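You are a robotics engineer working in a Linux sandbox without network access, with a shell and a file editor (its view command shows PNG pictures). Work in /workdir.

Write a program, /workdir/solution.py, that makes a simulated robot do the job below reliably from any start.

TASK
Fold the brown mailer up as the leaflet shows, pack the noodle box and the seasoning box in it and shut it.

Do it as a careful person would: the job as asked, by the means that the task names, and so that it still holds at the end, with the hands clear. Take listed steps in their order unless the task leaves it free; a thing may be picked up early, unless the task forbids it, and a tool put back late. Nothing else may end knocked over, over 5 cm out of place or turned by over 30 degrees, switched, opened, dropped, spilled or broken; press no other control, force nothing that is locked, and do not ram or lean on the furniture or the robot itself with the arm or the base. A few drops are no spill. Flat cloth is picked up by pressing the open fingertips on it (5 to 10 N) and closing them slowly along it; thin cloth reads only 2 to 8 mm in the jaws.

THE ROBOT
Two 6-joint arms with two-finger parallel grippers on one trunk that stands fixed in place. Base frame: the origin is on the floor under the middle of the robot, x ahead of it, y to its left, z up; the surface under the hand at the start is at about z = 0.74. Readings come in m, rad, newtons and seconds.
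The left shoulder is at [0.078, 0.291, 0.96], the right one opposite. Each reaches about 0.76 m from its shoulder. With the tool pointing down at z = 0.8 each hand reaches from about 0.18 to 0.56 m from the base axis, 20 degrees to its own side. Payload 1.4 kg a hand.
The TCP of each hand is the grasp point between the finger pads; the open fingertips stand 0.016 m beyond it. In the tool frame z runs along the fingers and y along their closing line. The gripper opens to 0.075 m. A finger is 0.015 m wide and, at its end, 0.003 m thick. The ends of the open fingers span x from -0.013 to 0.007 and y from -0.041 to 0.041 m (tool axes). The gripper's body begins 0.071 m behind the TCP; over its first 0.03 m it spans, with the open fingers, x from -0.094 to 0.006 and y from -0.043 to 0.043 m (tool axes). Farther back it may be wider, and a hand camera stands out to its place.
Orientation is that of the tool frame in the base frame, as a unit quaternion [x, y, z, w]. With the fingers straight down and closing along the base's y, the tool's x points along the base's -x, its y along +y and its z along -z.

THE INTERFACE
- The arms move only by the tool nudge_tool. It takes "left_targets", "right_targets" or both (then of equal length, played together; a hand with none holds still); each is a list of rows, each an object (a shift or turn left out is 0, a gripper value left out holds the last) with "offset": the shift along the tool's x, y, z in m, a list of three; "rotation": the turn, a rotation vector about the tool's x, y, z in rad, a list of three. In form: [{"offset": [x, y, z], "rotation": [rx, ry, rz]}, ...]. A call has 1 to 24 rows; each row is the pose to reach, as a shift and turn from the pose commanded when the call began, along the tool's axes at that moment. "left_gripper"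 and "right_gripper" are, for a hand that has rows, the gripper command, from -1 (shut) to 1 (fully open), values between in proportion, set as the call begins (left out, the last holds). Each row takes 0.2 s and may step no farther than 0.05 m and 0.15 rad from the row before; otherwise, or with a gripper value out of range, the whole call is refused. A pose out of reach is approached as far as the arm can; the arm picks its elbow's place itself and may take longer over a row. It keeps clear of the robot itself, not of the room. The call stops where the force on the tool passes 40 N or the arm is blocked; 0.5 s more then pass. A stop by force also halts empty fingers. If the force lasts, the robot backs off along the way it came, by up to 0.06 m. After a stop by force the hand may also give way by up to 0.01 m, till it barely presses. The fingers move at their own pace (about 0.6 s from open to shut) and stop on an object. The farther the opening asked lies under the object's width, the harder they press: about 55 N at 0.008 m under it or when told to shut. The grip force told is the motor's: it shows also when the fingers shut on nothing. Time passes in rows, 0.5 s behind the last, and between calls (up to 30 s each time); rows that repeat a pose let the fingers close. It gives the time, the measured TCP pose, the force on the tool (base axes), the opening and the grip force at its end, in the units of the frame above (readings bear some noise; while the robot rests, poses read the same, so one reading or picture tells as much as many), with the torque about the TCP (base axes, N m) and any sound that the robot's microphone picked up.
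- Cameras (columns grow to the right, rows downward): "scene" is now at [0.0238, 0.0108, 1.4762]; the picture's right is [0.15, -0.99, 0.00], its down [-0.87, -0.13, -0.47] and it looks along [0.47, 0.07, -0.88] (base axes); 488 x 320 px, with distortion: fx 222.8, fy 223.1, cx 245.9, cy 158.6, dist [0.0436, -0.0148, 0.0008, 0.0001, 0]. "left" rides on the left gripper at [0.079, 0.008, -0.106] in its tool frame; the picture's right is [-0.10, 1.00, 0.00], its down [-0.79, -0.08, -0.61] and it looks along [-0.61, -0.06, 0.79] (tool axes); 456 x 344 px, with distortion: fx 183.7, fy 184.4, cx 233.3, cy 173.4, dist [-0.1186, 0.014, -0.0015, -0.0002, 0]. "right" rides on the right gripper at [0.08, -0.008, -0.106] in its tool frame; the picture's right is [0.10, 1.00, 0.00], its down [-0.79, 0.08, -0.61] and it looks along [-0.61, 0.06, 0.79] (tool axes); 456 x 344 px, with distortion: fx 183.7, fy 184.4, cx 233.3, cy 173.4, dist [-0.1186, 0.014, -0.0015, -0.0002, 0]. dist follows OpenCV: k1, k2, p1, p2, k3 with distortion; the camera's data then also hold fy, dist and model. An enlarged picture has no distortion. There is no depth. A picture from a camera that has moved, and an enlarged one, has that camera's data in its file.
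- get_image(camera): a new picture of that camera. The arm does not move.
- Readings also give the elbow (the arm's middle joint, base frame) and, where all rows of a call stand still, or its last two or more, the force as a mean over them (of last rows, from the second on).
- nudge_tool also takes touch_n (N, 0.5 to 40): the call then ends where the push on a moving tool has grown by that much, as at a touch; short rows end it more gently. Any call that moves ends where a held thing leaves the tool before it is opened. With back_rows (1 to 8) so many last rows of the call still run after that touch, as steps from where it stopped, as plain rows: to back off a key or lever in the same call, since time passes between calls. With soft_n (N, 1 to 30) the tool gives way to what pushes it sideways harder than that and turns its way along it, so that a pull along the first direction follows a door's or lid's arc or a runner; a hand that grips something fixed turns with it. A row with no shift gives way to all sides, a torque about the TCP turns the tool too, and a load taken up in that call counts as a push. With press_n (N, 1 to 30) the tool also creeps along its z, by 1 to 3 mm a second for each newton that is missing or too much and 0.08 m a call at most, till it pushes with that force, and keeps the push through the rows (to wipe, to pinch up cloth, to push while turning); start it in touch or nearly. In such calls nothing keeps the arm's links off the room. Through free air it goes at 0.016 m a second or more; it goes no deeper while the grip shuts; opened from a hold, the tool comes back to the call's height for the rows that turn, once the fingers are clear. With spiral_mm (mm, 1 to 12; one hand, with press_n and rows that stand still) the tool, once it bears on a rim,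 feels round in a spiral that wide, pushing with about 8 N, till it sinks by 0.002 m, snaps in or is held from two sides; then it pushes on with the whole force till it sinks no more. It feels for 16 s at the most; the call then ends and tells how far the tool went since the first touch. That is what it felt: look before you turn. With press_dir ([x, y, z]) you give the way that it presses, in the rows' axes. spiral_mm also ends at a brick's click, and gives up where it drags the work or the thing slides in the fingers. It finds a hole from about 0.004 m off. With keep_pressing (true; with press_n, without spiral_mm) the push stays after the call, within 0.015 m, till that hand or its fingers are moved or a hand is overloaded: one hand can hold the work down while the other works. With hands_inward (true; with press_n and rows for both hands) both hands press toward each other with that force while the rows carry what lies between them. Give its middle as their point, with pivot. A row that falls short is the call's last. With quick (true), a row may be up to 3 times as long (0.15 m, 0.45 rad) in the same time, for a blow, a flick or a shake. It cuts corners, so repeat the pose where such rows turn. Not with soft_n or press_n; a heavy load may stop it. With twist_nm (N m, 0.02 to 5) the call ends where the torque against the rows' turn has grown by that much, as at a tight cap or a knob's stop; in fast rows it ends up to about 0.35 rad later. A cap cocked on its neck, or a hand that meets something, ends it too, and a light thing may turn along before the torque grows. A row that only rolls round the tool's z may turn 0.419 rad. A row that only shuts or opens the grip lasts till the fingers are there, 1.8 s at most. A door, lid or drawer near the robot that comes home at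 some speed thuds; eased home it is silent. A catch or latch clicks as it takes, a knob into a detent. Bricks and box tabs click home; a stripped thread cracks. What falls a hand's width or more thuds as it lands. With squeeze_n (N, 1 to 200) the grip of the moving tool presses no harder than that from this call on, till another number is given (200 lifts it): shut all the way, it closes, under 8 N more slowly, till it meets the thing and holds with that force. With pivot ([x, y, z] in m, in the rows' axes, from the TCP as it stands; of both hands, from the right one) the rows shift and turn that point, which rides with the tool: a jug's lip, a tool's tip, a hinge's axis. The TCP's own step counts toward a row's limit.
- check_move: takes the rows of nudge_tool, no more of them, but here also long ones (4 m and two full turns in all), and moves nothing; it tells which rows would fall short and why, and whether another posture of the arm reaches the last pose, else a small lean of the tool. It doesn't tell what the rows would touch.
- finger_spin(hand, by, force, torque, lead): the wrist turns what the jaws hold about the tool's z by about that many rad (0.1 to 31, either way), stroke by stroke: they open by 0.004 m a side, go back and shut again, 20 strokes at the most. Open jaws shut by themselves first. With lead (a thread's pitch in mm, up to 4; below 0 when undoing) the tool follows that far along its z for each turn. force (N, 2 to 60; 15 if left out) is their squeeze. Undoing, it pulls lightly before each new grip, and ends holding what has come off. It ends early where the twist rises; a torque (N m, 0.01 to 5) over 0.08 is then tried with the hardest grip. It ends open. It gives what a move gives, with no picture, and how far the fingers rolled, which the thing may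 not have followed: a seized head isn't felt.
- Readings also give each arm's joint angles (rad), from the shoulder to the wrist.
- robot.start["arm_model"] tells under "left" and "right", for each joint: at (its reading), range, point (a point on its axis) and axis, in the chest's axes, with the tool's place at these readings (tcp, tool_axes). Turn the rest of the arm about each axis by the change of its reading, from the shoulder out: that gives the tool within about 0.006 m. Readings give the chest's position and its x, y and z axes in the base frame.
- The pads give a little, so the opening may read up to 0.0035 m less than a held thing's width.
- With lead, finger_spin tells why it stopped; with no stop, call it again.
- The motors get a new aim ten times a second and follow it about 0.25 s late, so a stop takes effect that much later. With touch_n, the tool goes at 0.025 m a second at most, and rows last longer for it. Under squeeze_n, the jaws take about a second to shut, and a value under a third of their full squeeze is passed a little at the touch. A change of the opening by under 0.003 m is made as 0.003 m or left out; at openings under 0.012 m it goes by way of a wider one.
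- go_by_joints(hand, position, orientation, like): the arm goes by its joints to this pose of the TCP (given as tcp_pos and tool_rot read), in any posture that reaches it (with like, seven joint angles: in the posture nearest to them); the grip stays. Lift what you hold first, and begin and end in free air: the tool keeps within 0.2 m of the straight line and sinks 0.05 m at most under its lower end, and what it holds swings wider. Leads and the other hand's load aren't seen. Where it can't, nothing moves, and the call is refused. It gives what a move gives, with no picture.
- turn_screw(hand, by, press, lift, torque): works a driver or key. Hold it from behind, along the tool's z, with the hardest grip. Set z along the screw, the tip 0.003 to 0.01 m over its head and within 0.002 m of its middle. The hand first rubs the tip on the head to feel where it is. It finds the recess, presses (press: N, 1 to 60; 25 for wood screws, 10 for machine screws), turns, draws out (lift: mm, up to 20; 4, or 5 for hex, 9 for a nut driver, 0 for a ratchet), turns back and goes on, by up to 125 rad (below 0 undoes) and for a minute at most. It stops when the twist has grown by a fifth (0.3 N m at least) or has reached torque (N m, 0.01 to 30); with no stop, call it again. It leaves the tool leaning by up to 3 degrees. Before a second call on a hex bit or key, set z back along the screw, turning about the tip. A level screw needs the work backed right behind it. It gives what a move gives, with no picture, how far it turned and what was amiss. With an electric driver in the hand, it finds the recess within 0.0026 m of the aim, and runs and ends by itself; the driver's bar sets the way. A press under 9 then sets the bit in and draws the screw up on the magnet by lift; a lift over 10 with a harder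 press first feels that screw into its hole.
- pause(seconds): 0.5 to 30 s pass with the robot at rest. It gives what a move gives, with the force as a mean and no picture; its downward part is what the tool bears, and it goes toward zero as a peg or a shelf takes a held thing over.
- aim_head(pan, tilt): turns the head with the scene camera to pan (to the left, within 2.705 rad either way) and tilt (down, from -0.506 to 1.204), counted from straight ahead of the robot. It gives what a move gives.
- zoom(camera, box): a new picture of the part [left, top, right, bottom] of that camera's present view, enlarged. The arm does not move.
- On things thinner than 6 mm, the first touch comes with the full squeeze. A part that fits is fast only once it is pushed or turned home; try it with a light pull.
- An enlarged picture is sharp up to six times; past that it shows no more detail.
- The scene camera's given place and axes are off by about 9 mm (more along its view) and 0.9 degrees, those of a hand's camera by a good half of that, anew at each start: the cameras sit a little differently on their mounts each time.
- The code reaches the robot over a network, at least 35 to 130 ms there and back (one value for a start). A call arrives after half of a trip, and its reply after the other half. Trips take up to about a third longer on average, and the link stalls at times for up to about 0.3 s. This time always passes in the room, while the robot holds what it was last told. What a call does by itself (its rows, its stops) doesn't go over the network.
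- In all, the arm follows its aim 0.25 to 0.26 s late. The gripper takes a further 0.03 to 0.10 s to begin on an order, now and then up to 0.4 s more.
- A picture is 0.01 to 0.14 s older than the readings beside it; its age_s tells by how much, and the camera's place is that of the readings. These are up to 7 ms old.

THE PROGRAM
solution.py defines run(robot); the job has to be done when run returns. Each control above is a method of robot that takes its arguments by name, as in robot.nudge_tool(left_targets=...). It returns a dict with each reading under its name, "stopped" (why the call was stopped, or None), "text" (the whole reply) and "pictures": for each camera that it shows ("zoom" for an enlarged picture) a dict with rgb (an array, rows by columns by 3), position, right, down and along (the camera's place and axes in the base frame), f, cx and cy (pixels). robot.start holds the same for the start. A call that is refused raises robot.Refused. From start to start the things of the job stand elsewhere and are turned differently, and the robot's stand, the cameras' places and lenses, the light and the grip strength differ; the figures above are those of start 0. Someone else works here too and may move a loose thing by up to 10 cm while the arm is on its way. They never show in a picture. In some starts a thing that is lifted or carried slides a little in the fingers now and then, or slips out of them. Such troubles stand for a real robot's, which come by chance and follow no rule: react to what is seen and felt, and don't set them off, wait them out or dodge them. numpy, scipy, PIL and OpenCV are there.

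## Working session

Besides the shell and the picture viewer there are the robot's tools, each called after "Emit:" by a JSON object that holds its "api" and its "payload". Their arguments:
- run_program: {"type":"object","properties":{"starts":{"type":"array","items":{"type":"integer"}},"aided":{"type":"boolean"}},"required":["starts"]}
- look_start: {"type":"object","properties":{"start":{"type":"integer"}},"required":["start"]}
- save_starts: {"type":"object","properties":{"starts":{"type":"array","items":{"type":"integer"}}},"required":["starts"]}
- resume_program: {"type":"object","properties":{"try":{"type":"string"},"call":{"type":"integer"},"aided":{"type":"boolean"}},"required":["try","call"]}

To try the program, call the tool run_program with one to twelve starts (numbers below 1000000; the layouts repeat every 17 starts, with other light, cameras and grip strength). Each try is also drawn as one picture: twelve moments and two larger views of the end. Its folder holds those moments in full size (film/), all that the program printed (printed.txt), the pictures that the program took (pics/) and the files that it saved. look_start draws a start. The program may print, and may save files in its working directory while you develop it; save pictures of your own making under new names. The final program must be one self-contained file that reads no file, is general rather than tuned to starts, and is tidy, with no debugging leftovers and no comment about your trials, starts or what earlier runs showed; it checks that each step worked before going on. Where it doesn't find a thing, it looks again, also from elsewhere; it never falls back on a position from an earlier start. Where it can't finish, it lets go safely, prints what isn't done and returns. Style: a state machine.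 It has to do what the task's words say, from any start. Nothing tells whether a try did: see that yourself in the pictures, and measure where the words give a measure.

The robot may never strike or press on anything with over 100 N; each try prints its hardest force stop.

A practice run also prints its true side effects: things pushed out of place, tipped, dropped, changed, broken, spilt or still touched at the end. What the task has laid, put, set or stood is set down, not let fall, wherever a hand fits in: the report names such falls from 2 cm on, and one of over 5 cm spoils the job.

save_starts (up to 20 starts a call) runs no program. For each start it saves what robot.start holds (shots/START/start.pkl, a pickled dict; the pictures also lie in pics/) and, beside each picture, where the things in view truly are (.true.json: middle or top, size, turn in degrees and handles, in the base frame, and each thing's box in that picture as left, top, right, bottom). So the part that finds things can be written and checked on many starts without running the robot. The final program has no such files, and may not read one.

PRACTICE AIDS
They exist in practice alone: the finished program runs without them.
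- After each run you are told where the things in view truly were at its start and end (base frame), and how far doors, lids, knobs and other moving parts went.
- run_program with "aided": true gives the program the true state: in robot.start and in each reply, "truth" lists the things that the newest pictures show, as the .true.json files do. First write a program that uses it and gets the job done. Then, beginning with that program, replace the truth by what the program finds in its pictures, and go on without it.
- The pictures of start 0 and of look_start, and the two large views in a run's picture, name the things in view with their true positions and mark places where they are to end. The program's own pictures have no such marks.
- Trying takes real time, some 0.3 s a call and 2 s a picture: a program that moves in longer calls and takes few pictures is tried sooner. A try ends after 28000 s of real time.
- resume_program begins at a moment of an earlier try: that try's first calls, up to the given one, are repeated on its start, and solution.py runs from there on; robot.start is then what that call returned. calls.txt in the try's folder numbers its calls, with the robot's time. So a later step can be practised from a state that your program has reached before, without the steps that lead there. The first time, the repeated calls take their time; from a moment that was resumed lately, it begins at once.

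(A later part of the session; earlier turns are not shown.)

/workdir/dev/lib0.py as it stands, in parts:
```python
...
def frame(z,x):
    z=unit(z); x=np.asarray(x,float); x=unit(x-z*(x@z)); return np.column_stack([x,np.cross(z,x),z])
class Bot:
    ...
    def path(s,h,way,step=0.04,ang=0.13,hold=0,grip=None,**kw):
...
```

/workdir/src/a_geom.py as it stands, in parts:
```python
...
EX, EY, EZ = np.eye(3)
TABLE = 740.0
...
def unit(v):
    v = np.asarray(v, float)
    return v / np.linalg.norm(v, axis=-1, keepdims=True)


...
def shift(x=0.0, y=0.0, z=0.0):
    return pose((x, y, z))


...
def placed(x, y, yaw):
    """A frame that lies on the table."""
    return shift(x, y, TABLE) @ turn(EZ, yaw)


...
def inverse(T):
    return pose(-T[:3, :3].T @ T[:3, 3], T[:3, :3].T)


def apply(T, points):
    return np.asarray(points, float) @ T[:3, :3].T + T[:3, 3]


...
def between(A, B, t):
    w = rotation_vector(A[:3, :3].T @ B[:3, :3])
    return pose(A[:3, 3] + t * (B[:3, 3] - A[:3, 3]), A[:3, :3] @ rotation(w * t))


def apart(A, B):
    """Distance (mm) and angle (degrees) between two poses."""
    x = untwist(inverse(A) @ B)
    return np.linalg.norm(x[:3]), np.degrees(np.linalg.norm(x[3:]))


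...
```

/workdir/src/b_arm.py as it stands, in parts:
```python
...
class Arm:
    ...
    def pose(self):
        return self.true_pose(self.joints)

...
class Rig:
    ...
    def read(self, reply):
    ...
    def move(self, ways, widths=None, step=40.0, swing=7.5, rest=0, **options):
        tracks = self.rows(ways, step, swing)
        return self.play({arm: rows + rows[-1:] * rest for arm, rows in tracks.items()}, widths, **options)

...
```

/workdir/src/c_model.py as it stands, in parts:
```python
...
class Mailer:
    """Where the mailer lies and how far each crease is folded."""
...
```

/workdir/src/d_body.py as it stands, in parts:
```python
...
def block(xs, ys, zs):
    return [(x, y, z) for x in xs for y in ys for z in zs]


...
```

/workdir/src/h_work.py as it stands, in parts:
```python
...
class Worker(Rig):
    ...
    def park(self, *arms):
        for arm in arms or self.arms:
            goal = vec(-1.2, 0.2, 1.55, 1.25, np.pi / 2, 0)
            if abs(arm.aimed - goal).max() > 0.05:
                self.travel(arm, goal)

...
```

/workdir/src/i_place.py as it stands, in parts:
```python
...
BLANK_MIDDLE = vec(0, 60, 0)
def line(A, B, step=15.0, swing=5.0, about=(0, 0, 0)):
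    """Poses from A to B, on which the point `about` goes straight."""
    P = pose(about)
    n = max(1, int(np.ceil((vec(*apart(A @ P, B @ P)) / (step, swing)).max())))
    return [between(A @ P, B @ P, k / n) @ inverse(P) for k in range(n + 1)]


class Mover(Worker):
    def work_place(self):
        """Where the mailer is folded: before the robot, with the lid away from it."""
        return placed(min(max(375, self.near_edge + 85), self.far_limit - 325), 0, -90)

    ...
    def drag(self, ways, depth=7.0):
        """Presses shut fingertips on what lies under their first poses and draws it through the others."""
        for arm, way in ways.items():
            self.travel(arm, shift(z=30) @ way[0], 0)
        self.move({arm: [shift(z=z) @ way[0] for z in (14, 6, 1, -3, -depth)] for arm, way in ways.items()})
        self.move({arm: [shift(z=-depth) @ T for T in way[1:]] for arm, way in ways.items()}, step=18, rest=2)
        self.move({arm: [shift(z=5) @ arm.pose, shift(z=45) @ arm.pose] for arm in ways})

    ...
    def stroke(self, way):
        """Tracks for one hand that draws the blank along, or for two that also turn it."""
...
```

```bash
cd /workdir; cat src/f_calib.py src/g_survey.py src/h_work.py
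```

```text
# ---------------------------------------------------------------- calibration

ARM_SPREAD = np.r_[np.radians([1.5, 1.5, 1.5, 4, 4, 4]), [8] * 3, np.radians([0.6] * 3), [5] * 3, np.radians([0.5] * 3)]
FINGER_ENDS = vec((3.6, 40, -2), (3.6, -40, -2))
HEAD_SPREAD = np.r_[[9] * 3, np.radians([0.9] * 3)]


class Sighting:
    """The flat blank as one picture shows it. `source` is an arm's joints or the head's pose."""

    def __init__(self, arm, source, picture, fit, session):
        self.arm, self.source, self.session = arm, source, session
        self.seen = inverse(fit.mailer.frame) @ picture.eye
        noise = np.linalg.inv(fit.information[:6, :6] + np.diag(np.r_[[1e-4] * 3, [1.0] * 3]))
        if arm:
            noise += np.diag(np.r_[[0.5] * 3, [0.002] * 3] ** 2)
        self.weight = np.linalg.cholesky(np.linalg.inv(noise)).T


def finger_ends(arm, pictures):
    """Directions (x/z, y/z) in which the hand's camera sees the ends of its open fingers."""
    lens = pictures[0]
    red = np.percentile([p.rgb[..., 0] for p in pictures], 60, axis=0).astype(np.float32)
    ends = []
    for pixel in lens.project(apply(lens.eye @ inverse(arm.mount), FINGER_ENDS))[0]:
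        u, v = pixel.round().astype(int) - 24
        patch = cv2.resize(red[v:v + 48, u:u + 48], None, fx=4, fy=4, interpolation=cv2.INTER_CUBIC)
        dark = patch < (np.percentile(patch, 3) + np.median(patch[:96])) / 2
        _, labels, stats, _ = cv2.connectedComponentsWithStats(dark.astype(np.uint8))
        rows, columns = np.nonzero(labels == 1 + stats[1:, cv2.CC_STAT_AREA].argmax())
        end = rows < rows.min() + 16
        ray = lens.rays(vec(u, v) + (vec(columns[end].mean(), rows[end].mean()) - 1.5) / 4)[0] @ lens.eye[:3, :3]
        ends.append(ray[:2] / ray[2])
    return np.array(ends)


def calibrate(arms, head_error, sightings, frames):
    """Fits the arms' errors, the head camera's error and the blank's places to the sightings."""
    spread = np.r_[ARM_SPREAD, ARM_SPREAD, HEAD_SPREAD]

    def misses(x):
        found = [x[:42] / spread]
        for arm, errors in zip(arms, (x[:18], x[18:36])):
            ends = apply(inverse(arm.mount @ twist(errors[12:])), FINGER_ENDS)
            if arm.ends is not None:
                found.append(np.arcsinh((ends[:, :2] / ends[:, 2:] - arm.ends).ravel() / 0.004) * 3)
        for s in sightings:
            if s.arm:
                eye = s.arm.camera_pose(s.source, x[:18] if s.arm is arms[0] else x[18:36])
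            else:
                eye = s.source @ twist(x[36:42])
            miss = s.weight @ untwist(s.seen @ inverse(eye) @ placed(*x[42 + 3 * s.session:][:3]))
            found.append(miss / (1 + miss @ miss / 100) ** 0.35)
        return np.concatenate(found)

    start = np.r_[arms[0].errors, arms[1].errors, head_error, np.ravel([(*T[:2, 3], yaw_of(T)) for T in frames])]
    x = least_squares(misses, start, x_scale=np.r_[spread, [5, 5, 1] * len(frames)], ftol=1e-4, max_nfev=25).x
    arms[0].errors, arms[1].errors = x[:18], x[18:36]
    return x[36:42], [placed(*v) for v in x[42:].reshape(-1, 3)], misses(x)[42:]


# ---------------------------------------------------------------- finding things

class TopView:
    """A picture laid flat on the table's level: rows along x, columns along y."""

    PITCH = 5.0
    CORNER = vec(0, -900)

    def __init__(self, picture):
        rows, columns = np.mgrid[0:210, 0:360]
        self.x, self.y = self.CORNER[0] + self.PITCH * rows, self.CORNER[1] + self.PITCH * columns
        pixels, shown = picture.project(np.column_stack([self.x.ravel(), self.y.ravel(), np.full(rows.size, TABLE)]))
        pixels = pixels.reshape(*rows.shape, 2)
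        self.shown = shown.reshape(rows.shape) & (picture.values(picture.covered, pixels) == 0)
        colour = np.dstack([picture.values(picture.colour[..., k], pixels) for k in range(3)])
        middle = colour[self.shown & (abs(self.x - 500) < 140) & (abs(self.y) < 480)]
        tints = middle[:, 0] - middle[:, 2]
        self.table_colour = np.median(middle[abs(tints - np.percentile(tints, 30)) < 0.08], axis=0)
        self.colour = colour - self.table_colour
        self.tint = self.colour[..., 0] - self.colour[..., 2]

    def likely_places(self, mailer, eye, count=4):
        """Frames at which the outline of this mailer best matches the brown in the view."""
        brown = (((self.tint - 0.3) / 0.25).clip(-1, 1) * self.shown).astype(np.float32)
        half, found = 64, []
        padded = cv2.copyMakeBorder(brown, *[half] * 4, cv2.BORDER_CONSTANT, value=0)
        for yaw in range(0, 360, 5):
            shape = np.zeros((2 * half + 1,) * 2, np.uint8)
            centre = vec(400, 0, TABLE)
            for name, T in mailer.changed(frame=placed(400, 0, yaw)).frames().items():
                corners = apply(T, np.insert(PANELS[name].outline, 2, 0, 1))
                cast_down = eye + (corners - eye) * ((TABLE - eye[2]) / (corners[:, 2:] - eye[2]))
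                cv2.fillPoly(shape, [((cast_down - centre)[:, 1::-1] / self.PITCH + half).round().astype(np.int32)], 1)
            ring = cv2.dilate(shape, np.ones((11, 11), np.uint8)) - shape
            score = cv2.matchTemplate(padded, (shape / shape.sum() - ring / ring.sum()).astype(np.float32), cv2.TM_CCORR)
            score[(abs(self.x - 450) > 280) | (abs(self.y) > 450)] = -9
            best = np.unravel_index(score.argmax(), score.shape)
            found.append((score[best], self.x[best], self.y[best], yaw))
        places = []
        for _, x, y, yaw in sorted(found, reverse=True):
            if all(abs(wrap(yaw - other[2])) > 12 for other in places):
                places.append((x, y, yaw))
        return [placed(*p) for p in places[:count]]

    def table_bounds(self, mailer):
        """The table's near edge, its right and left ends, and the line at which the leaflet begins."""
        flat = apply(inverse(mailer.frame), np.dstack([self.x, self.y, np.full(self.x.shape, TABLE)]))
        blank = np.min([panel.outside(flat) for panel in PANELS.values()], axis=0) < 25
        known = self.shown & ~blank
        bare = self.colour.mean(2) - 2 * abs(self.tint)

        def brink(places, where, axis):
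            """The first of these rows or columns at which the table falls away."""
            profile = np.ma.median(np.ma.masked_array(bare, ~where), axis=axis)[places]
            drops = np.flatnonzero((profile[:-4] - profile[4:]).filled(0) > 0.22)
            return places[drops[0] + 2] if len(drops) else places[-1]

        middle = known & (abs(self.y) < 450)
        near = self.x[brink(np.arange(78, 32, -1), middle, 1), 0]
        band = known & (self.x > near + 30) & (self.x < near + 400)
        right, left = (self.y[0, brink(180 + s * np.arange(90, 150), band, 0)] for s in (-1, 1))
        printed = (self.tint > 0.3) & middle & (self.x > near + 380)
        printed = cv2.erode(printed.astype(np.uint8), np.ones((5, 5), np.uint8)) > 0
        return near, right, left, min(self.x[printed].min(initial=1100) - 55, near + 530)


BOX_SIZES = {"noodle box": vec(130, 54, 22), "seasoning box": vec(80, 48, 18)}


class Box:
    """One of the two boxes; its frame lies under its middle, with x along its length."""

    def __init__(self, name, frame):
        self.name, self.frame = name, frame

    @property
    def size(self):
        return BOX_SIZES[self.name]

    def points(self, counts=(9, 5, 2)):
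        spans = [np.linspace(*ends, n) for ends, n in zip(((-0.5, 0.5), (-0.5, 0.5), (0, 1)), counts)]
        return apply(self.frame, np.array(block(*spans)) * self.size)


def find_box(name, picture, white, level=TABLE, near=None):
    """The box as it lies on this level, known by its colour, or None. `white` is the table's colour."""
    red, green, blue = np.moveaxis(picture.colour - white, 2, 0)
    if name == "noodle box":
        mask = (blue - red > 0.45) & (blue - green > 0.15)
    else:
        mask = (green - red > 0.25) & (green - blue > 0.1)
    size = BOX_SIZES[name]
    contours = cv2.findContours(cv2.morphologyEx(mask.astype(np.uint8), cv2.MORPH_CLOSE, np.ones((3, 3), np.uint8)),
                                cv2.RETR_EXTERNAL, cv2.CHAIN_APPROX_NONE)[0]
    pixels = [c[:, 0].astype(float) for c in contours if len(c) >= 8]
    spots = [picture.on_level(p, level + size[2] / 2)[:, :2] for p in pixels]
    directions = np.array([(cos(a), sin(a)) for a in range(0, 360, 10)])
    best = 4.5, None
    for spot in spots:
        middle = (spot.min(0) + spot.max(0)) / 2
        if not (100 < middle[0] < 850 and abs(middle[1]) < 800) or (near is not None and np.linalg.norm(middle - near[:2]) > 160):
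            continue
        parts = [i for i, other in enumerate(spots) if np.linalg.norm(other - middle, axis=1).max() < 0.75 * size[0]]
        if not parts:
            continue
        (x, y), sides, yaw = cv2.minAreaRect(np.vstack([spots[i] for i in parts]).astype(np.float32))
        extent = (np.vstack([pixels[i] for i in parts]) @ directions.T).max(0) + 1.1
        scale = np.linalg.norm(picture.eye[:3, 3] - (x, y, level)) / picture.focus[0]

        def misses(v):
            corners = Box(name, shift(z=level - TABLE) @ placed(*v)).points((2, 2, 2))
            return scale * ((picture.project(corners)[0] @ directions.T).max(0) - extent)

        fit = least_squares(misses, (x, y, yaw + 90 * (sides[0] < sides[1])), loss="soft_l1", f_scale=2)
        miss = np.median(abs(fit.fun)) / max(1.0, 0.5 * scale)
        if miss < best[0]:
            best = miss, Box(name, shift(z=level - TABLE) @ placed(*fit.x))
    return best[1]


# ---------------------------------------------------------------- looking and getting about

VIEW_TURNS = [(-15, 0, 0), (10, 30, 70), (-45, -35, -60), (-40, 35, -75), (8, -30, -80), (-45, -30, 85),
              (-55, 20, 30), (5, -40, 25), (-10, 42, -20)]
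LYING = vec(4, 4, 0.2, 0.05, 0.05, 2)


class Worker(Rig):
    """The robot with what it knows of the table, the mailer and the boxes."""

    def __init__(self, robot):
        super().__init__(robot)
        for arm in self.arms:
            arm.mount = inverse(arm.forward(arm.joints)) @ reported_pose(robot.start["pictures"][arm.name])
        self.head_error = np.zeros(6)
        self.head = None
        self.mailer = None
        self.boxes = {}
        self.near_edge, self.right_end, self.left_end, self.far_limit = 330.0, -500.0, 500.0, 640.0
        self.white = None
        self.sightings, self.places = [], []

    def solids(self):
        return [s for arm in self.arms for s in arm_solids(arm, arm.joints, arm.width)]

    def room(self, arm, but=()):
        other = self.other(arm)
        points = [mailer_points(self.mailer, but)] if self.mailer else []
        points += [box.points() for name, box in self.boxes.items() if name not in but]
        return Room(points, self.far_limit, arm_solids(other, other.joints, other.width))

    def travel(self, arm, goal, width=None, rest=0, keep=18.0):
        """Takes a hand through free air to a pose, or to joint angles."""
        if goal.ndim == 2:
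            goal, margin = arm.solve(goal)
            if margin < 0:
                raise Trouble("a pose lies out of the %s arm's reach" % arm.name)
        widest = arm.width if width is None else max(width, arm.width)
        way = plan_way(arm, arm.aimed, goal, widest, self.room(arm), keep)
        if way is None:
            raise Trouble("the %s arm finds no free way" % arm.name)
        if not self.sweep({arm: way}, None if width is None else {arm: width}, rest):
            raise Trouble("the %s arm was stopped on its way" % arm.name)

    def park(self, *arms):
        for arm in arms or self.arms:
            goal = vec(-1.2, 0.2, 1.55, 1.25, np.pi / 2, 0)
            if abs(arm.aimed - goal).max() > 0.05:
                self.travel(arm, goal)

    def scene(self, points=None, border=12):
        """A picture from the head, enlarged to these points if there are any."""
        if points is None or self.head is None:
            data = self.robot.get_image(camera="scene")["pictures"]["scene"]
            self.head = {**data, "rgb": data["rgb"] * 0}
        if points is not None:
            whole = Picture(self.head, reported_pose(self.head) @ twist(self.head_error))
            pixels = whole.project(points)[0]
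            low, high = pixels.min(0) - border, pixels.max(0) + border
            half = np.minimum(max(((high - low) / whole.size).max(), 1 / 6), 1) * whole.size / 2
            middle = np.clip((low + high) / 2, half, whole.size - half)
            box = [int(round(v)) for v in np.r_[middle - half, middle + half]]
            data = self.robot.zoom(camera="scene", box=box)["pictures"]["zoom"]
        picture = Picture(data, reported_pose(data) @ twist(self.head_error), self.solids())
        picture.reported = reported_pose(data)
        return picture

    def hand_picture(self, arm):
        data = self.robot.get_image(camera=arm.name)["pictures"][arm.name]
        return Picture(data, arm.camera_pose(arm.joints), self.solids())

    def search_mailer(self, shape):
        """Finds the mailer, folded like `shape`, anywhere on the table."""
        picture = self.scene()
        fits = [Fit(shape.changed(frame=T), [picture], vec(10, 10, 0.2, 0.05, 0.05, 4))
                for T in TopView(picture).likely_places(shape, picture.eye[:3, 3])]
        best = max(fits, key=lambda fit: fit.score)
        if best.share < 0.45:
            raise Trouble("the mailer is not to be seen")
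        self.mailer = best.mailer

    def survey(self):
        view = TopView(self.scene())
        self.white = view.table_colour
        self.near_edge, self.right_end, self.left_end, self.far_limit = view.table_bounds(self.mailer)

    def look_at_mailer(self, loose=None, arms=(), spread=LYING):
        """Fits the mailer's place and its loose hinges anew; finds it again if it has been moved."""
        for attempt in range(3):
            pictures = [self.scene(self.mailer.corners())] + [self.hand_picture(arm) for arm in arms]
            fit = Fit(self.mailer, pictures, spread, loose)
            if fit.share < 0.6:
                fit = max(fit, Fit(self.mailer, pictures, spread * 4, loose), key=lambda f: f.score)
            if fit.share > 0.55 and fit.count > 40:
                T = fit.mailer.frame
                self.mailer = fit.mailer.changed(frame=placed(*T[:2, 3], yaw_of(T)))
                return fit
            if attempt:
                break
            self.search_mailer(self.mailer)
        raise Trouble("the mailer does not look as it should")

    def look_at_box(self, name):
        """Finds a box on the table: where it was last seen, else anywhere."""
        last = self.boxes[name].frame[:3, 3] if name in self.boxes else None
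        spots = [(x, y, TABLE) for y in (480, -480, 0) for x in (self.near_edge + 230,)]
        if name == "seasoning box":
            spots = spots[1:] + spots[:1]
        for spot, half in [(last, 110)] * (last is not None) + [(spot, 270) for spot in spots]:
            box = find_box(name, self.scene(spot + half * vec((-1, -1, 0), (-1, 1, 0), (1, -1, 0), (1, 1, 0))), self.white)
            if box and half > 110:
                box = find_box(name, self.scene(box.points()), self.white) or box
            if box:
                self.boxes[name] = box
                return box
        raise Trouble("the %s is not to be seen" % name)

    def view_pose(self, arm, turns, chance):
        """Joint angles at which the hand is turned about so and its camera shows much of the blank."""
        room, best = self.room(arm), (70, None)
        eye = Picture(self.robot.start["pictures"][arm.name], np.eye(4))
        outline = np.vstack([PANELS[n].outline for n in NAMES])
        outline = apply(self.mailer.frame, np.insert(outline, 2, 0, 1))
        for k in range(60):
            at = apply(self.mailer.frame, (*chance.uniform((-130, -70), (130, 180)), chance.uniform(60, 140)))
            pitch, lean, roll = np.radians(turns) * (1 - k / 150)
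            azimuth = np.arctan2(*(at - arm.base)[1::-1])
            R = about_z(azimuth) @ about_y(pitch) @ about_x(arm.side * lean) @ about_z(arm.side * roll) @ FINGERS_DOWN
            q, margin = arm.solve(pose(at, R))
            if margin > 0.1:
                eye.eye = arm.camera_pose(q)
                pixels, shown = eye.project(outline)
                count = 100 * (shown & (pixels[:, 1] < 150 + 0.5 * abs(pixels[:, 0] - eye.centre[0]))).mean()
                count = 70 + count - 0.3 * k
                if count > best[0] and room.gap(arm_solids(arm, q, FULL_WIDTH)) > 35:
                    best = count, q
        return best[1]

    def learn_errors(self, views):
        """Looks at the flat blank with all cameras and fits the robot's hidden errors to it."""
        session, chance = len(self.places), np.random.default_rng(len(self.places))
        picture = self.scene(self.mailer.corners())
        fit = Fit(self.mailer, [picture], vec(8, 8, 8, 1, 1, 2))
        self.sightings.append(Sighting(None, picture.reported, picture, fit, session))
        self.places.append(self.mailer.frame)
        for arm in self.arms:
            known = sum(s.arm is arm for s in self.sightings) >= 3
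            goals = [q for q in (self.view_pose(arm, t, chance) for t in VIEW_TURNS[:views]) if q is not None]
            pictures = []
            while goals:
                goal = goals.pop(int(np.argmin([abs(q - arm.aimed).max() for q in goals])))
                self.travel(arm, goal, FULL_WIDTH, rest=2, keep=30)
                picture = self.hand_picture(arm)
                fit = Fit(self.mailer, [picture], vec(5, 5, 5, 1, 1, 1) * (1 if known else 4))
                pictures.append(picture)
                if fit.count > 60 and fit.share > 0.55:
                    self.sightings.append(Sighting(arm, arm.joints, picture, fit, session))
            if len(pictures) >= 3:
                arm.ends = finger_ends(arm, pictures)
            self.park(arm)
        self.head_error, self.places, misses = calibrate(self.arms, self.head_error, self.sightings, self.places)
        self.mailer = Mailer(self.places[-1])
        return misses
```

```bash
cd /workdir; cat src/i_place.py dev/hooks.py dev/build.py dev/x2.py dev/load.py dev/mont.py dev/last.sh; ls runs | tail -8; ls runs/019_start14 | head -30
```

```text
# ---------------------------------------------------------------- moving things about

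BLANK_MIDDLE = vec(0, 60, 0)


def line(A, B, step=15.0, swing=5.0, about=(0, 0, 0)):
    """Poses from A to B, on which the point `about` goes straight."""
    P = pose(about)
    n = max(1, int(np.ceil((vec(*apart(A @ P, B @ P)) / (step, swing)).max())))
    return [between(A @ P, B @ P, k / n) @ inverse(P) for k in range(n + 1)]


class Mover(Worker):

    def work_place(self):
        """Where the mailer is folded: before the robot, with the lid away from it."""
        return placed(min(max(375, self.near_edge + 85), self.far_limit - 325), 0, -90)

    def blank_way(self):
        """The blank's frames on its way to the work place: first along, then round."""
        goal, now = self.work_place(), self.mailer.frame
        arrived = pose(apply(goal, BLANK_MIDDLE) - apply(now, BLANK_MIDDLE)) @ now
        if apart(now, goal)[1] < 15:
            return line(now, goal, about=BLANK_MIDDLE)
        return line(now, arrived)[:-1] + line(arrived, goal, about=BLANK_MIDDLE)

    def drag(self, ways, depth=7.0):
        """Presses shut fingertips on what lies under their first poses and draws it through the others."""
        for arm, way in ways.items():
            self.travel(arm, shift(z=30) @ way[0], 0)
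        self.move({arm: [shift(z=z) @ way[0] for z in (14, 6, 1, -3, -depth)] for arm, way in ways.items()})
        self.move({arm: [shift(z=-depth) @ T for T in way[1:]] for arm, way in ways.items()}, step=18, rest=2)
        self.move({arm: [shift(z=5) @ arm.pose, shift(z=45) @ arm.pose] for arm in ways})

    def track(self, arm, spot, way, both):
        """The poses of a fingertip that stays on this spot of the blank, as far along its way as it can."""
        poses = []
        for frame in way:
            at = apply(frame, (*spot, CARD))
            T = hand(at, -EZ, arm.base - at)
            if at[0] < max(self.near_edge + 35, 265) or (both and arm.side * at[1] < 70) or arm.margin([T, shift(z=45) @ T]) < 0.08:
                break
            poses.append(T)
        return poses

    def stroke(self, way):
        """Tracks for one hand that draws the blank along, or for two that also turn it."""
        spots = [p for p in np.array(block(range(-210, 211, 15), range(-105, 280, 15), (0,)))[:, :2]
                 if all(min(panel.outside(p + d) for panel in PANELS.values()) < 0
                        for d in 17 * vec((1, 1), (1, -1), (-1, 1), (-1, -1)))]
        off = [np.linalg.norm(spot - BLANK_MIDDLE[:2]) for spot in spots]
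        if np.linalg.norm(apply(way[0], BLANK_MIDDLE) - apply(way[-1], BLANK_MIDDLE)) > 60:
            way = [T for T in way if apart(T, way[0])[1] < 15]
            tracks = [(self.track(arm, spot, way, False), r, arm) for arm in self.arms
                      for spot, r in zip(spots, off) if r < 130]
            poses, _, arm = max(tracks, key=lambda t: len(t[0]) - t[1] / 15)
            ways = {arm: poses}
        else:
            ways = {arm: max(((self.track(arm, spot, way, True), r) for spot, r in zip(spots, off) if r > 100),
                             key=lambda t: len(t[0]) + min(t[1], 170) / 100)[0] for arm in self.arms}
        count = min(len(poses) for poses in ways.values())
        if count < 2:
            raise Trouble("no hand can slide the blank")
        return {arm: poses[:count] for arm, poses in ways.items()}, way[count - 1]

    def slide_blank(self):
        for _ in range(9):
            far, turned = apart(self.mailer.frame, self.work_place())
            if far < 12 and turned < 3:
                return
            ways, reached = self.stroke(self.blank_way())
            self.drag(ways)
            self.mailer = Mailer(reached)
            self.park()
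            self.look_at_mailer(spread=LYING * 3)
            log("stroke", [a.name for a in ways], reached[:2, 3], yaw_of(reached), self.mailer.frame[:2, 3], yaw_of(self.mailer.frame))
        raise Trouble("the blank does not come to the work place")

    def grasps(self, frame):
        """Ways to take a box by its long sides, in its own frame; the upright ones first."""
        return [turn(EY, lean, (0, 0, 5)) @ turn(EX, tilt, (0, 0, 5)) @ hand(vec(0, 0, 5), -EZ, s * EX)
                for lean in (0, 15, -15, 30, -30, 45, -45) for tilt in (0,) for s in (1, -1)]

    def can_reach(self, arm, poses, width, room, gap=3.0):
        solved = [arm.solve(T) for T in poses]
        return (min(m for _, m in solved) > 0.05
                and all(room.gap(arm_solids(arm, q, width)) > gap for q, _ in solved))

    def draw_nearer(self, arm, box):
        """Draws a box that lies too far off toward the arm, with a fingertip on its top."""
        top = apply(box.frame, box.size[2] * EZ)
        inward = unit((arm.base - top) * (1, 1, 0))
        for lean in range(20, 70, 5):
            T = hand(top + 5 * sin(lean) * EZ, -cos(lean) * EZ - sin(lean) * inward, inward)
            if arm.margin([T, shift(z=30) @ T]) > 0.08:
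                return self.drag({arm: line(T, pose(110 * inward) @ T)}, depth=8)
        raise Trouble("the %s lies out of reach" % box.name)

    def take_box(self, arm, name, grasp):
        """Grips the box where it now lies; tells whether it is in the fingers."""
        box = self.boxes[name]
        T = box.frame @ grasp
        self.travel(arm, shift(z=45) @ T, FULL_WIDTH, rest=1)
        seen = find_box(name, self.hand_picture(arm), self.white, near=box.frame[:3, 3])
        turned = seen and wrap(2 * (yaw_of(seen.frame) - yaw_of(box.frame))) / 2
        log("box by hand", seen and seen.frame[:2, 3] - box.frame[:2, 3], turned)
        if seen is None or np.linalg.norm(seen.frame[:2, 3] - box.frame[:2, 3]) > 25 or abs(turned) > 10:
            return False
        box.frame = placed(*seen.frame[:2, 3], yaw_of(box.frame) + turned)
        T = box.frame @ grasp
        self.move({arm: [shift(z=35) @ T]})
        self.move({arm: [T]}, step=12, rest=1)
        self.grip({arm: 0}, squeeze_n=25)
        if abs(arm.width - box.size[1]) > 6:
            self.grip({arm: FULL_WIDTH})
            self.move({arm: [shift(z=45) @ T]})
            return False
        return True

    def clear_box(self, name, taken):
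        """Sets a box aside unless it lies clear of the points in `taken` and in reach."""
        for _ in range(5):
            box = self.look_at_box(name)
            arm = self.left if box.frame[1, 3] > 0 else self.right
            room = self.room(arm, but=[name])

            def spare(frame):
                return np.linalg.norm(Box(name, frame).points((5, 3, 1))[:, None, :2] - taken[:, :2], axis=2).min()

            grasps = [g for g in self.grasps(box.frame) if self.can_reach(
                arm, [box.frame @ g, shift(z=45) @ box.frame @ g], FULL_WIDTH, room, gap=-3)]
            if grasps and spare(box.frame) > 40:
                return
            if not grasps:
                self.draw_nearer(arm, box)
                self.park(arm)
                continue
            homes = [placed(x, arm.side * y, yaw) for y in range(450, 640, 20)
                     for x in self.near_edge + vec(85, 130, 180, 230) for yaw in range(0, 360, 30)
                     if self.right_end + 55 < arm.side * y < self.left_end - 55 and x > 300]
            homes.sort(key=lambda H: sum(apart(H, box.frame)) + 100 * abs(H[1, 0]))
            plans = ((g, H) for H in homes if spare(H) > 55 for g in grasps[:2]
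                     if Box(name, H).points()[:, 1].min() > self.right_end + 15
                     and self.can_reach(arm, [shift(z=12) @ T @ g for T in line(box.frame, H, 50, 20)], 60, room))
            grasp, home = next(plans, (None, None))
            if grasp is None:
                raise Trouble("there is no room to set the %s aside" % name)
            if self.take_box(arm, name, grasp):
                self.move({arm: [shift(z=12) @ box.frame @ grasp, shift(z=12) @ home @ grasp]}, step=20)
                self.move({arm: [shift(z=-1) @ home @ grasp]}, step=6, rest=1)
                self.grip({arm: FULL_WIDTH})
                self.move({arm: [shift(z=45) @ home @ grasp]})
                self.boxes[name] = Box(name, home)
            self.park(arm)
        raise Trouble("the %s does not get out of the way" % name)

    def make_room(self):
        taken = [mailer_points(Mailer(frame))[::12] for frame in self.blank_way()[::2]]
        elbow_room = block(np.linspace(-370, 370, 25), np.linspace(-200, 260, 16), (0,))
        taken = np.vstack(taken + [apply(self.work_place(), elbow_room)])
        for name in BOX_SIZES:
            self.clear_box(name, taken)


# ======== development hooks (not part of the final program)
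import pickle, time, sys, base64, zlib, traceback
np.set_printoptions(precision=1, suppress=True, linewidth=220)
_LOG = open('log.txt', 'a')
def log(*a): print(*a, file=_LOG, flush=True)
SHORT = {'front wall': 'F', 'back wall': 'B', 'lid': 'Lid', 'tuck flap': 'T'}
LONG = {'front wall': 'front', 'back wall': 'back', 'lid': 'lid', 'tuck flap': 'flap'}
for _s, _g in (('left', -1), ('right', 1)):
    for _n, _k, _l in (('front ear', 'fe', 'front ear'), ('back ear', 'be', 'back ear'), ('outer wall', 'o', 'outer'), ('wall top', 't', 'top'), ('inner wall', 'i', 'inner'), ('lid wing', 'w', 'wing')):
        SHORT[_s + ' ' + _n] = _s[0].upper() + _k; LONG[_s + ' ' + _n] = (_l, _g)
class Spy:
    def __init__(s, robot, n=0):
        s._r = robot; s.start = robot.start; s.Refused = robot.Refused; s.n = n; s.T = {}; s.t = 0; s.angles = {}; s.note(robot.start)
    def note(s, r):
        t = r.get('truth') or []
        s.now = {x['name']: x for x in (t['things'] if isinstance(t, dict) else t)}; s.T.update(s.now); s.t = r.get('time_s', s.t)
        s.angles.update({LONG[n[13:]]: x['now'] for n, x in s.now.items() if 'now' in x and n[13:] in LONG})
    def __getattr__(s, name):
        def f(**k):
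            r = getattr(s._r, name)(**k); s.n += 1; s.note(r)
            x = ' | '.join(l for l in r['text'].split('\n') if l and not l.startswith(('time_s', 'left_', 'right_', 'chest', 'head pan')) and 'joints allow' not in l and 'stops so far' not in l)
            if x and name in ('nudge_tool', 'pause'): log('   !! #%d' % s.n, x[:260])
            return r
        return f
    def tstr(s):
        m = s.now.get('brown mailer')
        o = '' if not m else 'M%s y%s t%s ' % ([int(round(v * 1000)) for v in m['centre']], m['yaw'], m.get('tilt'))
        return o + ' '.join('%s=%.0f' % (SHORT[n[13:]], t['now']) for n, t in sorted(s.now.items()) if 'now' in t and n[13:] in SHORT and abs(t['now']) > 0.9)
def say(w, *arms, tag=''):
    Mi = inverse(w.mailer.frame)
    log('#%d %.0fs' % (w.robot.n, w.robot.t), tag, *['%s %s>%s F%s w%.0f' % (a.name[0], apply(Mi, a.aim[:3, 3]).round(), apply(Mi, a.pose[:3, 3]), (Mi[:3, :3] @ a.force).round(), a.width) for a in arms], w.robot.tstr())
_CL = {}
def _enc(o, memo):
    if type(o).__name__ in _CL and not isinstance(o, type):
        if id(o) not in memo:
            memo[id(o)] = d = {'__c': type(o).__name__}; d['v'] = {k: _enc(v, memo) for k, v in vars(o).items() if k not in ('robot', 'shots')}
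        return memo[id(o)]
    if isinstance(o, dict): return {k: _enc(v, memo) for k, v in o.items()}
    if isinstance(o, (list, tuple)): return type(o)(_enc(v, memo) for v in o)
    return o
def _dec(o, memo):
    if isinstance(o, dict) and '__c' in o:
        if id(o) not in memo:
            memo[id(o)] = x = object.__new__(_CL[o['__c']]); x.__dict__.update({k: _dec(v, memo) for k, v in o['v'].items()})
        return memo[id(o)]
    if isinstance(o, dict): return {k: _dec(v, memo) for k, v in o.items()}
    if isinstance(o, (list, tuple)): return type(o)(_dec(v, memo) for v in o)
    return o
def _classes(): _CL.update({k: v for k, v in globals().items() if isinstance(v, type) and k in ('Worker', 'Mover', 'Job', 'Folder', 'Arm', 'Mailer', 'Sighting', 'Box')})
def checkpoint(w, name):
    _classes(); pickle.dump((w.robot.n, w.robot.angles, _enc(w, {})), open('ck_%s.pkl' % name, 'wb')); log('== checkpoint', name, 'call', w.robot.n, 't %.0f' % w.robot.t, w.robot.tstr())
def restore(robot, blob, cls):
    _classes(); n, ang, e = pickle.loads(zlib.decompress(base64.b64decode(blob))); e['__c'] = cls.__name__; w = _dec(e, {}); w.robot = Spy(robot, n); w.robot.angles = {**ang, **w.robot.angles}; return w
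RESUME = None
# build.py EXPERIMENT [checkpoint.pkl]
import sys,glob,base64,zlib,pickle
s=''.join(open(f).read() for f in sorted(glob.glob('/workdir/src/*.py')))+open('/workdir/dev/hooks.py').read()
if len(sys.argv)>2:
    b=open(sys.argv[2],'rb').read(); s+='RESUME = %r\n'%base64.b64encode(zlib.compress(b)).decode(); print('resume at call',pickle.loads(b)[0])
s+=open('/workdir/dev/%s.py'%sys.argv[1]).read()
compile(s,'solution.py','exec'); open('/workdir/solution.py','w').write(s)
def rep(w,tag): log('#%d %.0fs'%(w.robot.n,w.robot.t),tag,w.mailer.frame[:2,3],'%.1f'%yaw_of(w.mailer.frame),{n[0]:(b.frame[:2,3].round().tolist(),round(yaw_of(b.frame))) for n,b in w.boxes.items()},w.robot.tstr())
def run(robot):
  w=Mover(Spy(robot)); t0=time.time()
  try:
    w.move({a:[shift(z=max(0,930-a.pose[2,3])+1)@a.pose] for a in w.arms})
    w.park(); w.robot.aim_head(pan=0,tilt=1.1)
    w.search_mailer(Mailer(np.eye(4))); w.survey()
    for n in BOX_SIZES: w.look_at_box(n)
    ms=w.learn_errors(5); w.survey(); rep(w,'cal'); log(w.near_edge,w.right_end,w.left_end,w.far_limit,len(w.sightings))
    checkpoint(w,'cal')
    w.make_room(); rep(w,'room'); checkpoint(w,'room')
    w.slide_blank(); rep(w,'slid')
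    ms=w.learn_errors(9); rep(w,'cal2'); log(len(w.sightings),ms[:8],np.linalg.norm(ms[8:].reshape(-1,6),axis=1))
    for n in BOX_SIZES: w.look_at_box(n)
    checkpoint(w,'flat')
  except Exception: log(traceback.format_exc())
  log(time.time()-t0,time.process_time())
import glob,pickle,json,sys,os,time
for f in sorted(glob.glob('/workdir/src/*.py')): exec(compile(open(f).read(),f,'exec'))
np.set_printoptions(precision=2,suppress=True,linewidth=200)
def overlay(pic,m=None,scale=2,mask=True):
    im=cv2.resize(pic.rgb[:,:,::-1],None,fx=scale,fy=scale,interpolation=cv2.INTER_CUBIC).copy()
    if mask:
        cs,_=cv2.findContours(cv2.resize(pic.covered,None,fx=scale,fy=scale),cv2.RETR_LIST,cv2.CHAIN_APPROX_NONE); cv2.drawContours(im,cs,-1,(255,255,0),1)
    if m is not None:
        e=Edges(m,pic)
        for p,r in zip(e.pixels,e.rim): cv2.circle(im,tuple(((p+.5)*scale-.5).round().astype(int)),1,(0,0,255) if r else (0,255,0),-1)
    return im
def grid(ims,cols,out='/tmp/a.png'):
    h=max(i.shape[0] for i in ims);w=max(i.shape[1] for i in ims)
    ims=[cv2.copyMakeBorder(i,0,h-i.shape[0],0,w-i.shape[1],cv2.BORDER_CONSTANT) for i in ims]
    while len(ims)%cols: ims.append(np.zeros_like(ims[0]))
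    cv2.imwrite(out,np.vstack([np.hstack(ims[i:i+cols]) for i in range(0,len(ims),cols)]))
class Fake:
    def __init__(s,i): s.start=pickle.load(open(f'/workdir/shots/{i}/start.pkl','rb'))
def true_things(i):
    T={}
    for f in glob.glob(f'/workdir/shots/{i}/pics/*.true.json'):
        for t in json.load(open(f))['things']: T[t['name']]=t
    return T
_cwd=os.getcwd(); os.chdir('/tmp'); exec(open('/workdir/dev/hooks.py').read()); os.chdir(_cwd)
def log(*a): print(*a)
def loadck(f):
    _classes(); n,ang,e=pickle.load(open(f,'rb')); return _dec(e,{})
def runpic(f):
    d=json.load(open(f[:-4]+'.json')); d={k:np.array(v) if isinstance(v,list) else v for k,v in d.items()}; d['rgb']=cv2.imread(f)[:,:,::-1].copy(); return d
np.set_printoptions(precision=2)
import cv2,glob,numpy as np,sys,os
# usage: mont.py out cols scale files...
out,cols,sc=sys.argv[1],int(sys.argv[2]),float(sys.argv[3])
ims=[]
for f in sys.argv[4:]:
    im=cv2.imread(f); im=cv2.resize(im,None,fx=sc,fy=sc,interpolation=cv2.INTER_AREA if sc<1 else cv2.INTER_CUBIC)
    cv2.putText(im,os.path.basename(f)[:-4],(3,14),0,0.45,(0,255,255),1); ims.append(im)
H=max(i.shape[0] for i in ims);W=max(i.shape[1] for i in ims)
ims=[cv2.copyMakeBorder(i,0,H-i.shape[0],0,W-i.shape[1],0) for i in ims]
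while len(ims)%cols: ims.append(ims[0]*0)
cv2.imwrite(out,np.vstack([np.hstack(ims[i:i+cols]) for i in range(0,len(ims),cols)]))
cd /workdir; d=$(ls -d runs/* | tail -1); echo $d; cat $d/log.txt; grep -A8 Traceback $d/printed.txt | tail -3; python3 dev/mont.py /tmp/m1.png ${1:-2} ${2:-1} $d/pics/*zoom.png 2>/dev/null
017_start4
018_start1
018_start10
018_start12
018_start8
019_start1
019_start10
019_start14
calls.txt
ck_cal.pkl
ck_flat.pkl
ck_room.pkl
film
film.png
log.txt
pics
printed.txt
solution.py
```

View /workdir/start0/pics/000_scene.png

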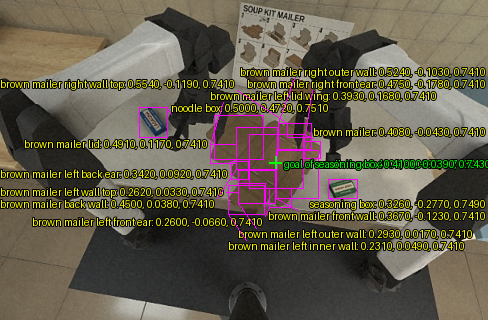

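```bash
cd /workdir; cat runs/019_start14/log.txt | cut -c1-220; ls runs/019_start14/film runs/019_start14/pics | tail -50 | tr '\n' ' '; cat runs/019_start10/log.txt | cut -c1-200
```

```text
#32 49s cal [412.7 209. ] 55.8 {'n': ([354.0, 568.0], 0), 's': ([477.0, -191.0], 84)} M[418, 219, 741] y57.0 t0 
230.0 -550.0 745.0 615.0 9
== checkpoint cal call 32 t 49 M[418, 219, 741] y57.0 t0 
box by hand [-3.   1.9] 0.08403660278824532
#45 70s room [412.7 209. ] 55.8 {'n': ([360.0, 554.0], -180), 's': ([464.0, -454.0], 0)} M[418, 219, 741] y57.0 t0 
== checkpoint room call 45 t 70 M[418, 219, 741] y57.0 t0 
stroke ['left'] [389.5 -45.1] 41.22611149406827 [405.8  75. ] 54.151656364610986
stroke ['left'] [388.  -46.5] 39.23941605103054 [404.2  15. ] 53.827764600530855
stroke ['left', 'right'] [333.9 -57.8] -15.606328654897817 [374.1 -57.6] 6.427759753681325
stroke ['left', 'right'] [290.2  -5. ] -85.17861201231594 [304.7 -44.2] -49.1103911464381
stroke ['left', 'right'] [290.   0.] -90.00000000000001 [280.6  -9.1] -77.51238198327798
stroke ['left', 'right'] [290.   0.] -90.0 [286.6  -2.1] -84.48695837755115
stroke ['left', 'right'] [290.  -0.] -90.0 [288.9  -0.1] -86.4455187755961
stroke ['left', 'right'] [290.  -0.] -90.0 [289.2   0. ] -87.367928280597
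#107 233s slid [289.2   0. ] -87.4 {'n': ([360.0, 554.0], -180), 's': ([464.0, -454.0], 0)} M[297, 8, 742] y-87.0 t0 
#146 307s cal2 [289.7   2.1] -87.4 {'n': ([360.0, 554.0], -180), 's': ([464.0, -454.0], 0)} M[297, 8, 742] y-87.0 t0 
28 [-0.5 -0.1  0.7 -0.1 -0.3  0.7 -0.5 -0.3] [1.  2.3 1.4 1.9 1.6 2.6 4.3 2.5 3.9 1.7 3.5 2.5 2.4 2.5 2.6 2.1 2.5 1.3 1.3 3.4 2.4 1.8 1.7 2.  1.8 2.  2.1 3.2]
== checkpoint flat call 148 t 307 M[297, 8, 742] y-87.0 t0 
356.1769154071808 22.839860323
106_zoom.json 106_zoom.png 116_zoom.json 116_zoom.png 126_zoom.json 126_zoom.png 135_zoom.json 135_zoom.png 136_zoom.json 136_zoom.png 139_left.json 139_left.png 141_left.json 141_left.png 143_left.json 143_left.png 145_left.json 145_left.png 147_left.json 147_left.png 150_left.json 150_left.png 152_left.json 152_left.png 154_left.json 154_left.png 156_left.json 156_left.png 160_right.json 160_right.png 162_right.json 162_right.png 164_right.json 164_right.png 167_right.json 167_right.png 169_right.json 169_right.png 171_right.json 171_right.png 173_right.json 173_right.png 175_right.json 175_right.png 178_right.json 178_right.png 180_zoom.json 180_zoom.png 181_zoom.json 181_zoom.png #34 58s cal [333.9  54.9] -78.5 {'n': ([376.0, 436.0], 109), 's': ([282.0, -237.0], 1)} M[329, 57, 741] y-78.0 t0 
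225.0 -590.0 745.0 675.0 11
== checkpoint cal call 34 t 58 M[329, 57, 741] y-78.0 t0 
box by hand [0.8 1.3] -0.12923389069585767
box by hand [-0.8  1.5] 0.720215244795952
#58 94s room [333.9  54.9] -78.5 {'n': ([402.0, 468.0], 180), 's': ([309.0, -452.0], 179)} M[329, 57, 741] y-78.0 t0 
== checkpoint room call 58 t 94 M[329, 57, 741] y-78.0 t0 
stroke ['left'] [350.  -0.] -90.0 [346.1  14.5] -79.08720190707706
stroke ['left', 'right'] [350.   0.] -90.0 [349.7  12.1] -81.11868276173075
stroke ['left', 'right'] [350.   0.] -90.0 [351.4  10.7] -82.34966131536379
stroke ['left', 'right'] [350.   0.] -90.0 [352.9   9.6] -83.2646428401111
stroke ['left', 'right'] [350.   0.] -90.0 [353.6   8.6] -83.96345712070566
stroke ['left', 'right'] [350.   0.] -90.0 [353.7   8.5] -84.10411760706835
stroke ['left', 'right'] [350.   0.] -90.0 [354.    8.2] -84.26859062423561
stroke ['left', 'right'] [350.  -0.] -90.0 [354.    8.2] -84.29618992623978
stroke ['left', 'right'] [350.  -0.] -90.0 [354.5   7.8] -84.68291050823929
Traceback (most recent call last):
  File "solution.py", line 1304, in run
    w.slide_blank(); rep(w,'slid')
    ~~~~~~~~~~~~~^^
  File "solution.py", line 1151, in slide_blank
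    raise Trouble("the blank does not come to the work place")
<run_path>.Trouble: the blank does not come to the work place

283.39818501472473 13.635275528
```

View /workdir/runs/019_start14/film.png

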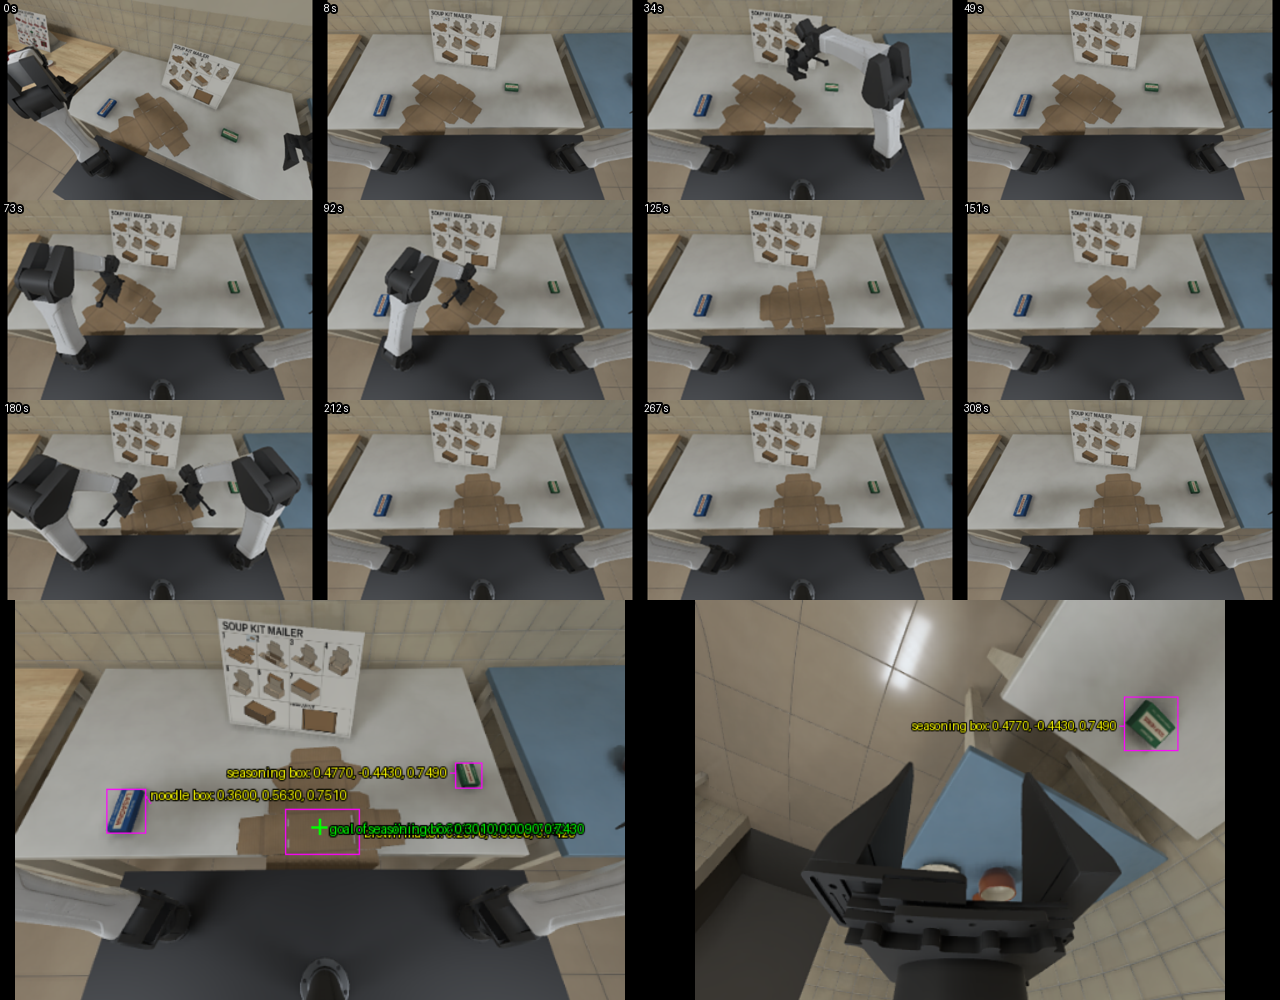

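```bash
cd /workdir
python3 - <<'E'
import re
s=open('src/i_place.py').read()
s=s.replace('''        """Where the mailer is folded: before the robot, with the lid away from it."""
        return placed(min(max(375, self.near_edge + 85), self.far_limit - 325), 0, -90)

    def blank_way(self):
        """The blank's frames on its way to the work place: first along, then round."""
        goal, now = self.work_place(), self.mailer.frame
''','''        """Where the blank's walls are raised: before the robot, with the lid to the nearer side."""
        return placed(min(400, self.far_limit - 225), 0, 0 if self.mailer.frame[0, 0] > 0 else 180)

    def blank_way(self, overshoot=1.0):
        """The blank's frames on its way to the work place: first along, then round."""
        now, middle = self.mailer.frame, pose(BLANK_MIDDLE)
        goal = between(now @ middle, self.work_place() @ middle, overshoot) @ inverse(middle)
''')
s=s.replace('''        self.move({arm: [shift(z=-depth) @ T for T in way[1:]] for arm, way in ways.items()}, step=18, rest=2)
''','''        leads = {arm: pose(9 * unit(way[-1][:3, 3] - way[-2][:3, 3] + 1e-6) - depth * EZ) for arm, way in ways.items()}
        self.move({arm: [shift(z=-depth) @ T for T in way[1:]] + [leads[arm] @ way[-1]] for arm, way in ways.items()},
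                  step=18, rest=2)
''')
s=s.replace("def drag(self, ways, depth=7.0)","def drag(self, ways, depth=6.0)")
s=s.replace('''        if np.linalg.norm(apply(way[0], BLANK_MIDDLE) - apply(way[-1], BLANK_MIDDLE)) > 60:
            way = [T for T in way if apart(T, way[0])[1] < 15]
''','''        along = apply(way[-1], BLANK_MIDDLE) - apply(way[0], BLANK_MIDDLE)
        if np.linalg.norm(along) > 90:
            way = line(way[0], pose(along) @ way[0])
''')
s=s.replace('''            if far < 12 and turned < 3:
                return
            ways, reached = self.stroke(self.blank_way())
''','''            if far < 15 and turned < 4:
                return
            ways, reached = self.stroke(self.blank_way(1.25))
''')
s=s.replace('''            self.mailer = Mailer(reached)
            self.park()
''','''            self.mailer = Mailer(between(self.mailer.frame, reached, 0.75))
            self.park()
''')
s=s.replace('''elbow_room = block(np.linspace(-370, 370, 25), np.linspace(-200, 260, 16), (0,))
        taken = np.vstack(taken + [apply(self.work_place(), elbow_room)])''','''taken = np.vstack(taken + [block(np.linspace(200, 640, 16), np.linspace(-370, 370, 25), (TABLE,))])''')
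open('src/i_place.py','w').write(s)
E
python3 dev/build.py x2; python3 - <<'E'
import json
t=json.load(open('/workdir/shots/0/pics/000_scene.true.json')) if __import__('os').path.exists('/workdir/shots/0/pics/000_scene.true.json') else None
import glob
f=glob.glob('/workdir/shots/0/pics/*scene*.true.json')[0]; t=json.load(open(f))
for k,v in t.items():
    if k!='things': print(k,v)
for x in t['things']:
    if 'goal' in x['name'] or 'box' in x['name'] or x['name'] in('brown mailer','brown mailer lid','brown mailer front wall'): print(x)
E
```

```text
time_s 0.0
{'name': 'brown mailer', 'centre': [0.408, -0.043, 0.741], 'size': [0.196, 0.118, 0.003], 'yaw': -27.0, 'tilt': 0, 'foot_top_z': [0.74, 0.743], 'box': [249, 134, 303, 188]}
{'name': 'noodle box', 'centre': [0.5, 0.472, 0.751], 'size': [0.13, 0.054, 0.022], 'yaw': 47.0, 'tilt': 0, 'foot_top_z': [0.74, 0.762], 'box': [139, 107, 167, 137]}
{'name': 'seasoning box', 'centre': [0.326, -0.277, 0.749], 'size': [0.08, 0.048, 0.018], 'yaw': 115.0, 'tilt': 0, 'foot_top_z': [0.74, 0.758], 'box': [328, 179, 357, 198]}
{'name': 'brown mailer front wall', 'centre': [0.367, -0.123, 0.741], 'moves': 'turns', 'axis': [-0.89, 0.46, 0.0], 'pivot': [0.381, -0.095, 0.741], 'now': 0.0, 'shut_open': [90.0, 0.0], 'box': [276, 150, 318, 198]}
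{'name': 'brown mailer lid', 'centre': [0.491, 0.117, 0.741], 'moves': 'turns', 'axis': [0.89, -0.46, 0.0], 'pivot': [0.464, 0.066, 0.741], 'now': -0.0, 'shut_open': [90.0, 0.0], 'box': [214, 115, 263, 159]}
```

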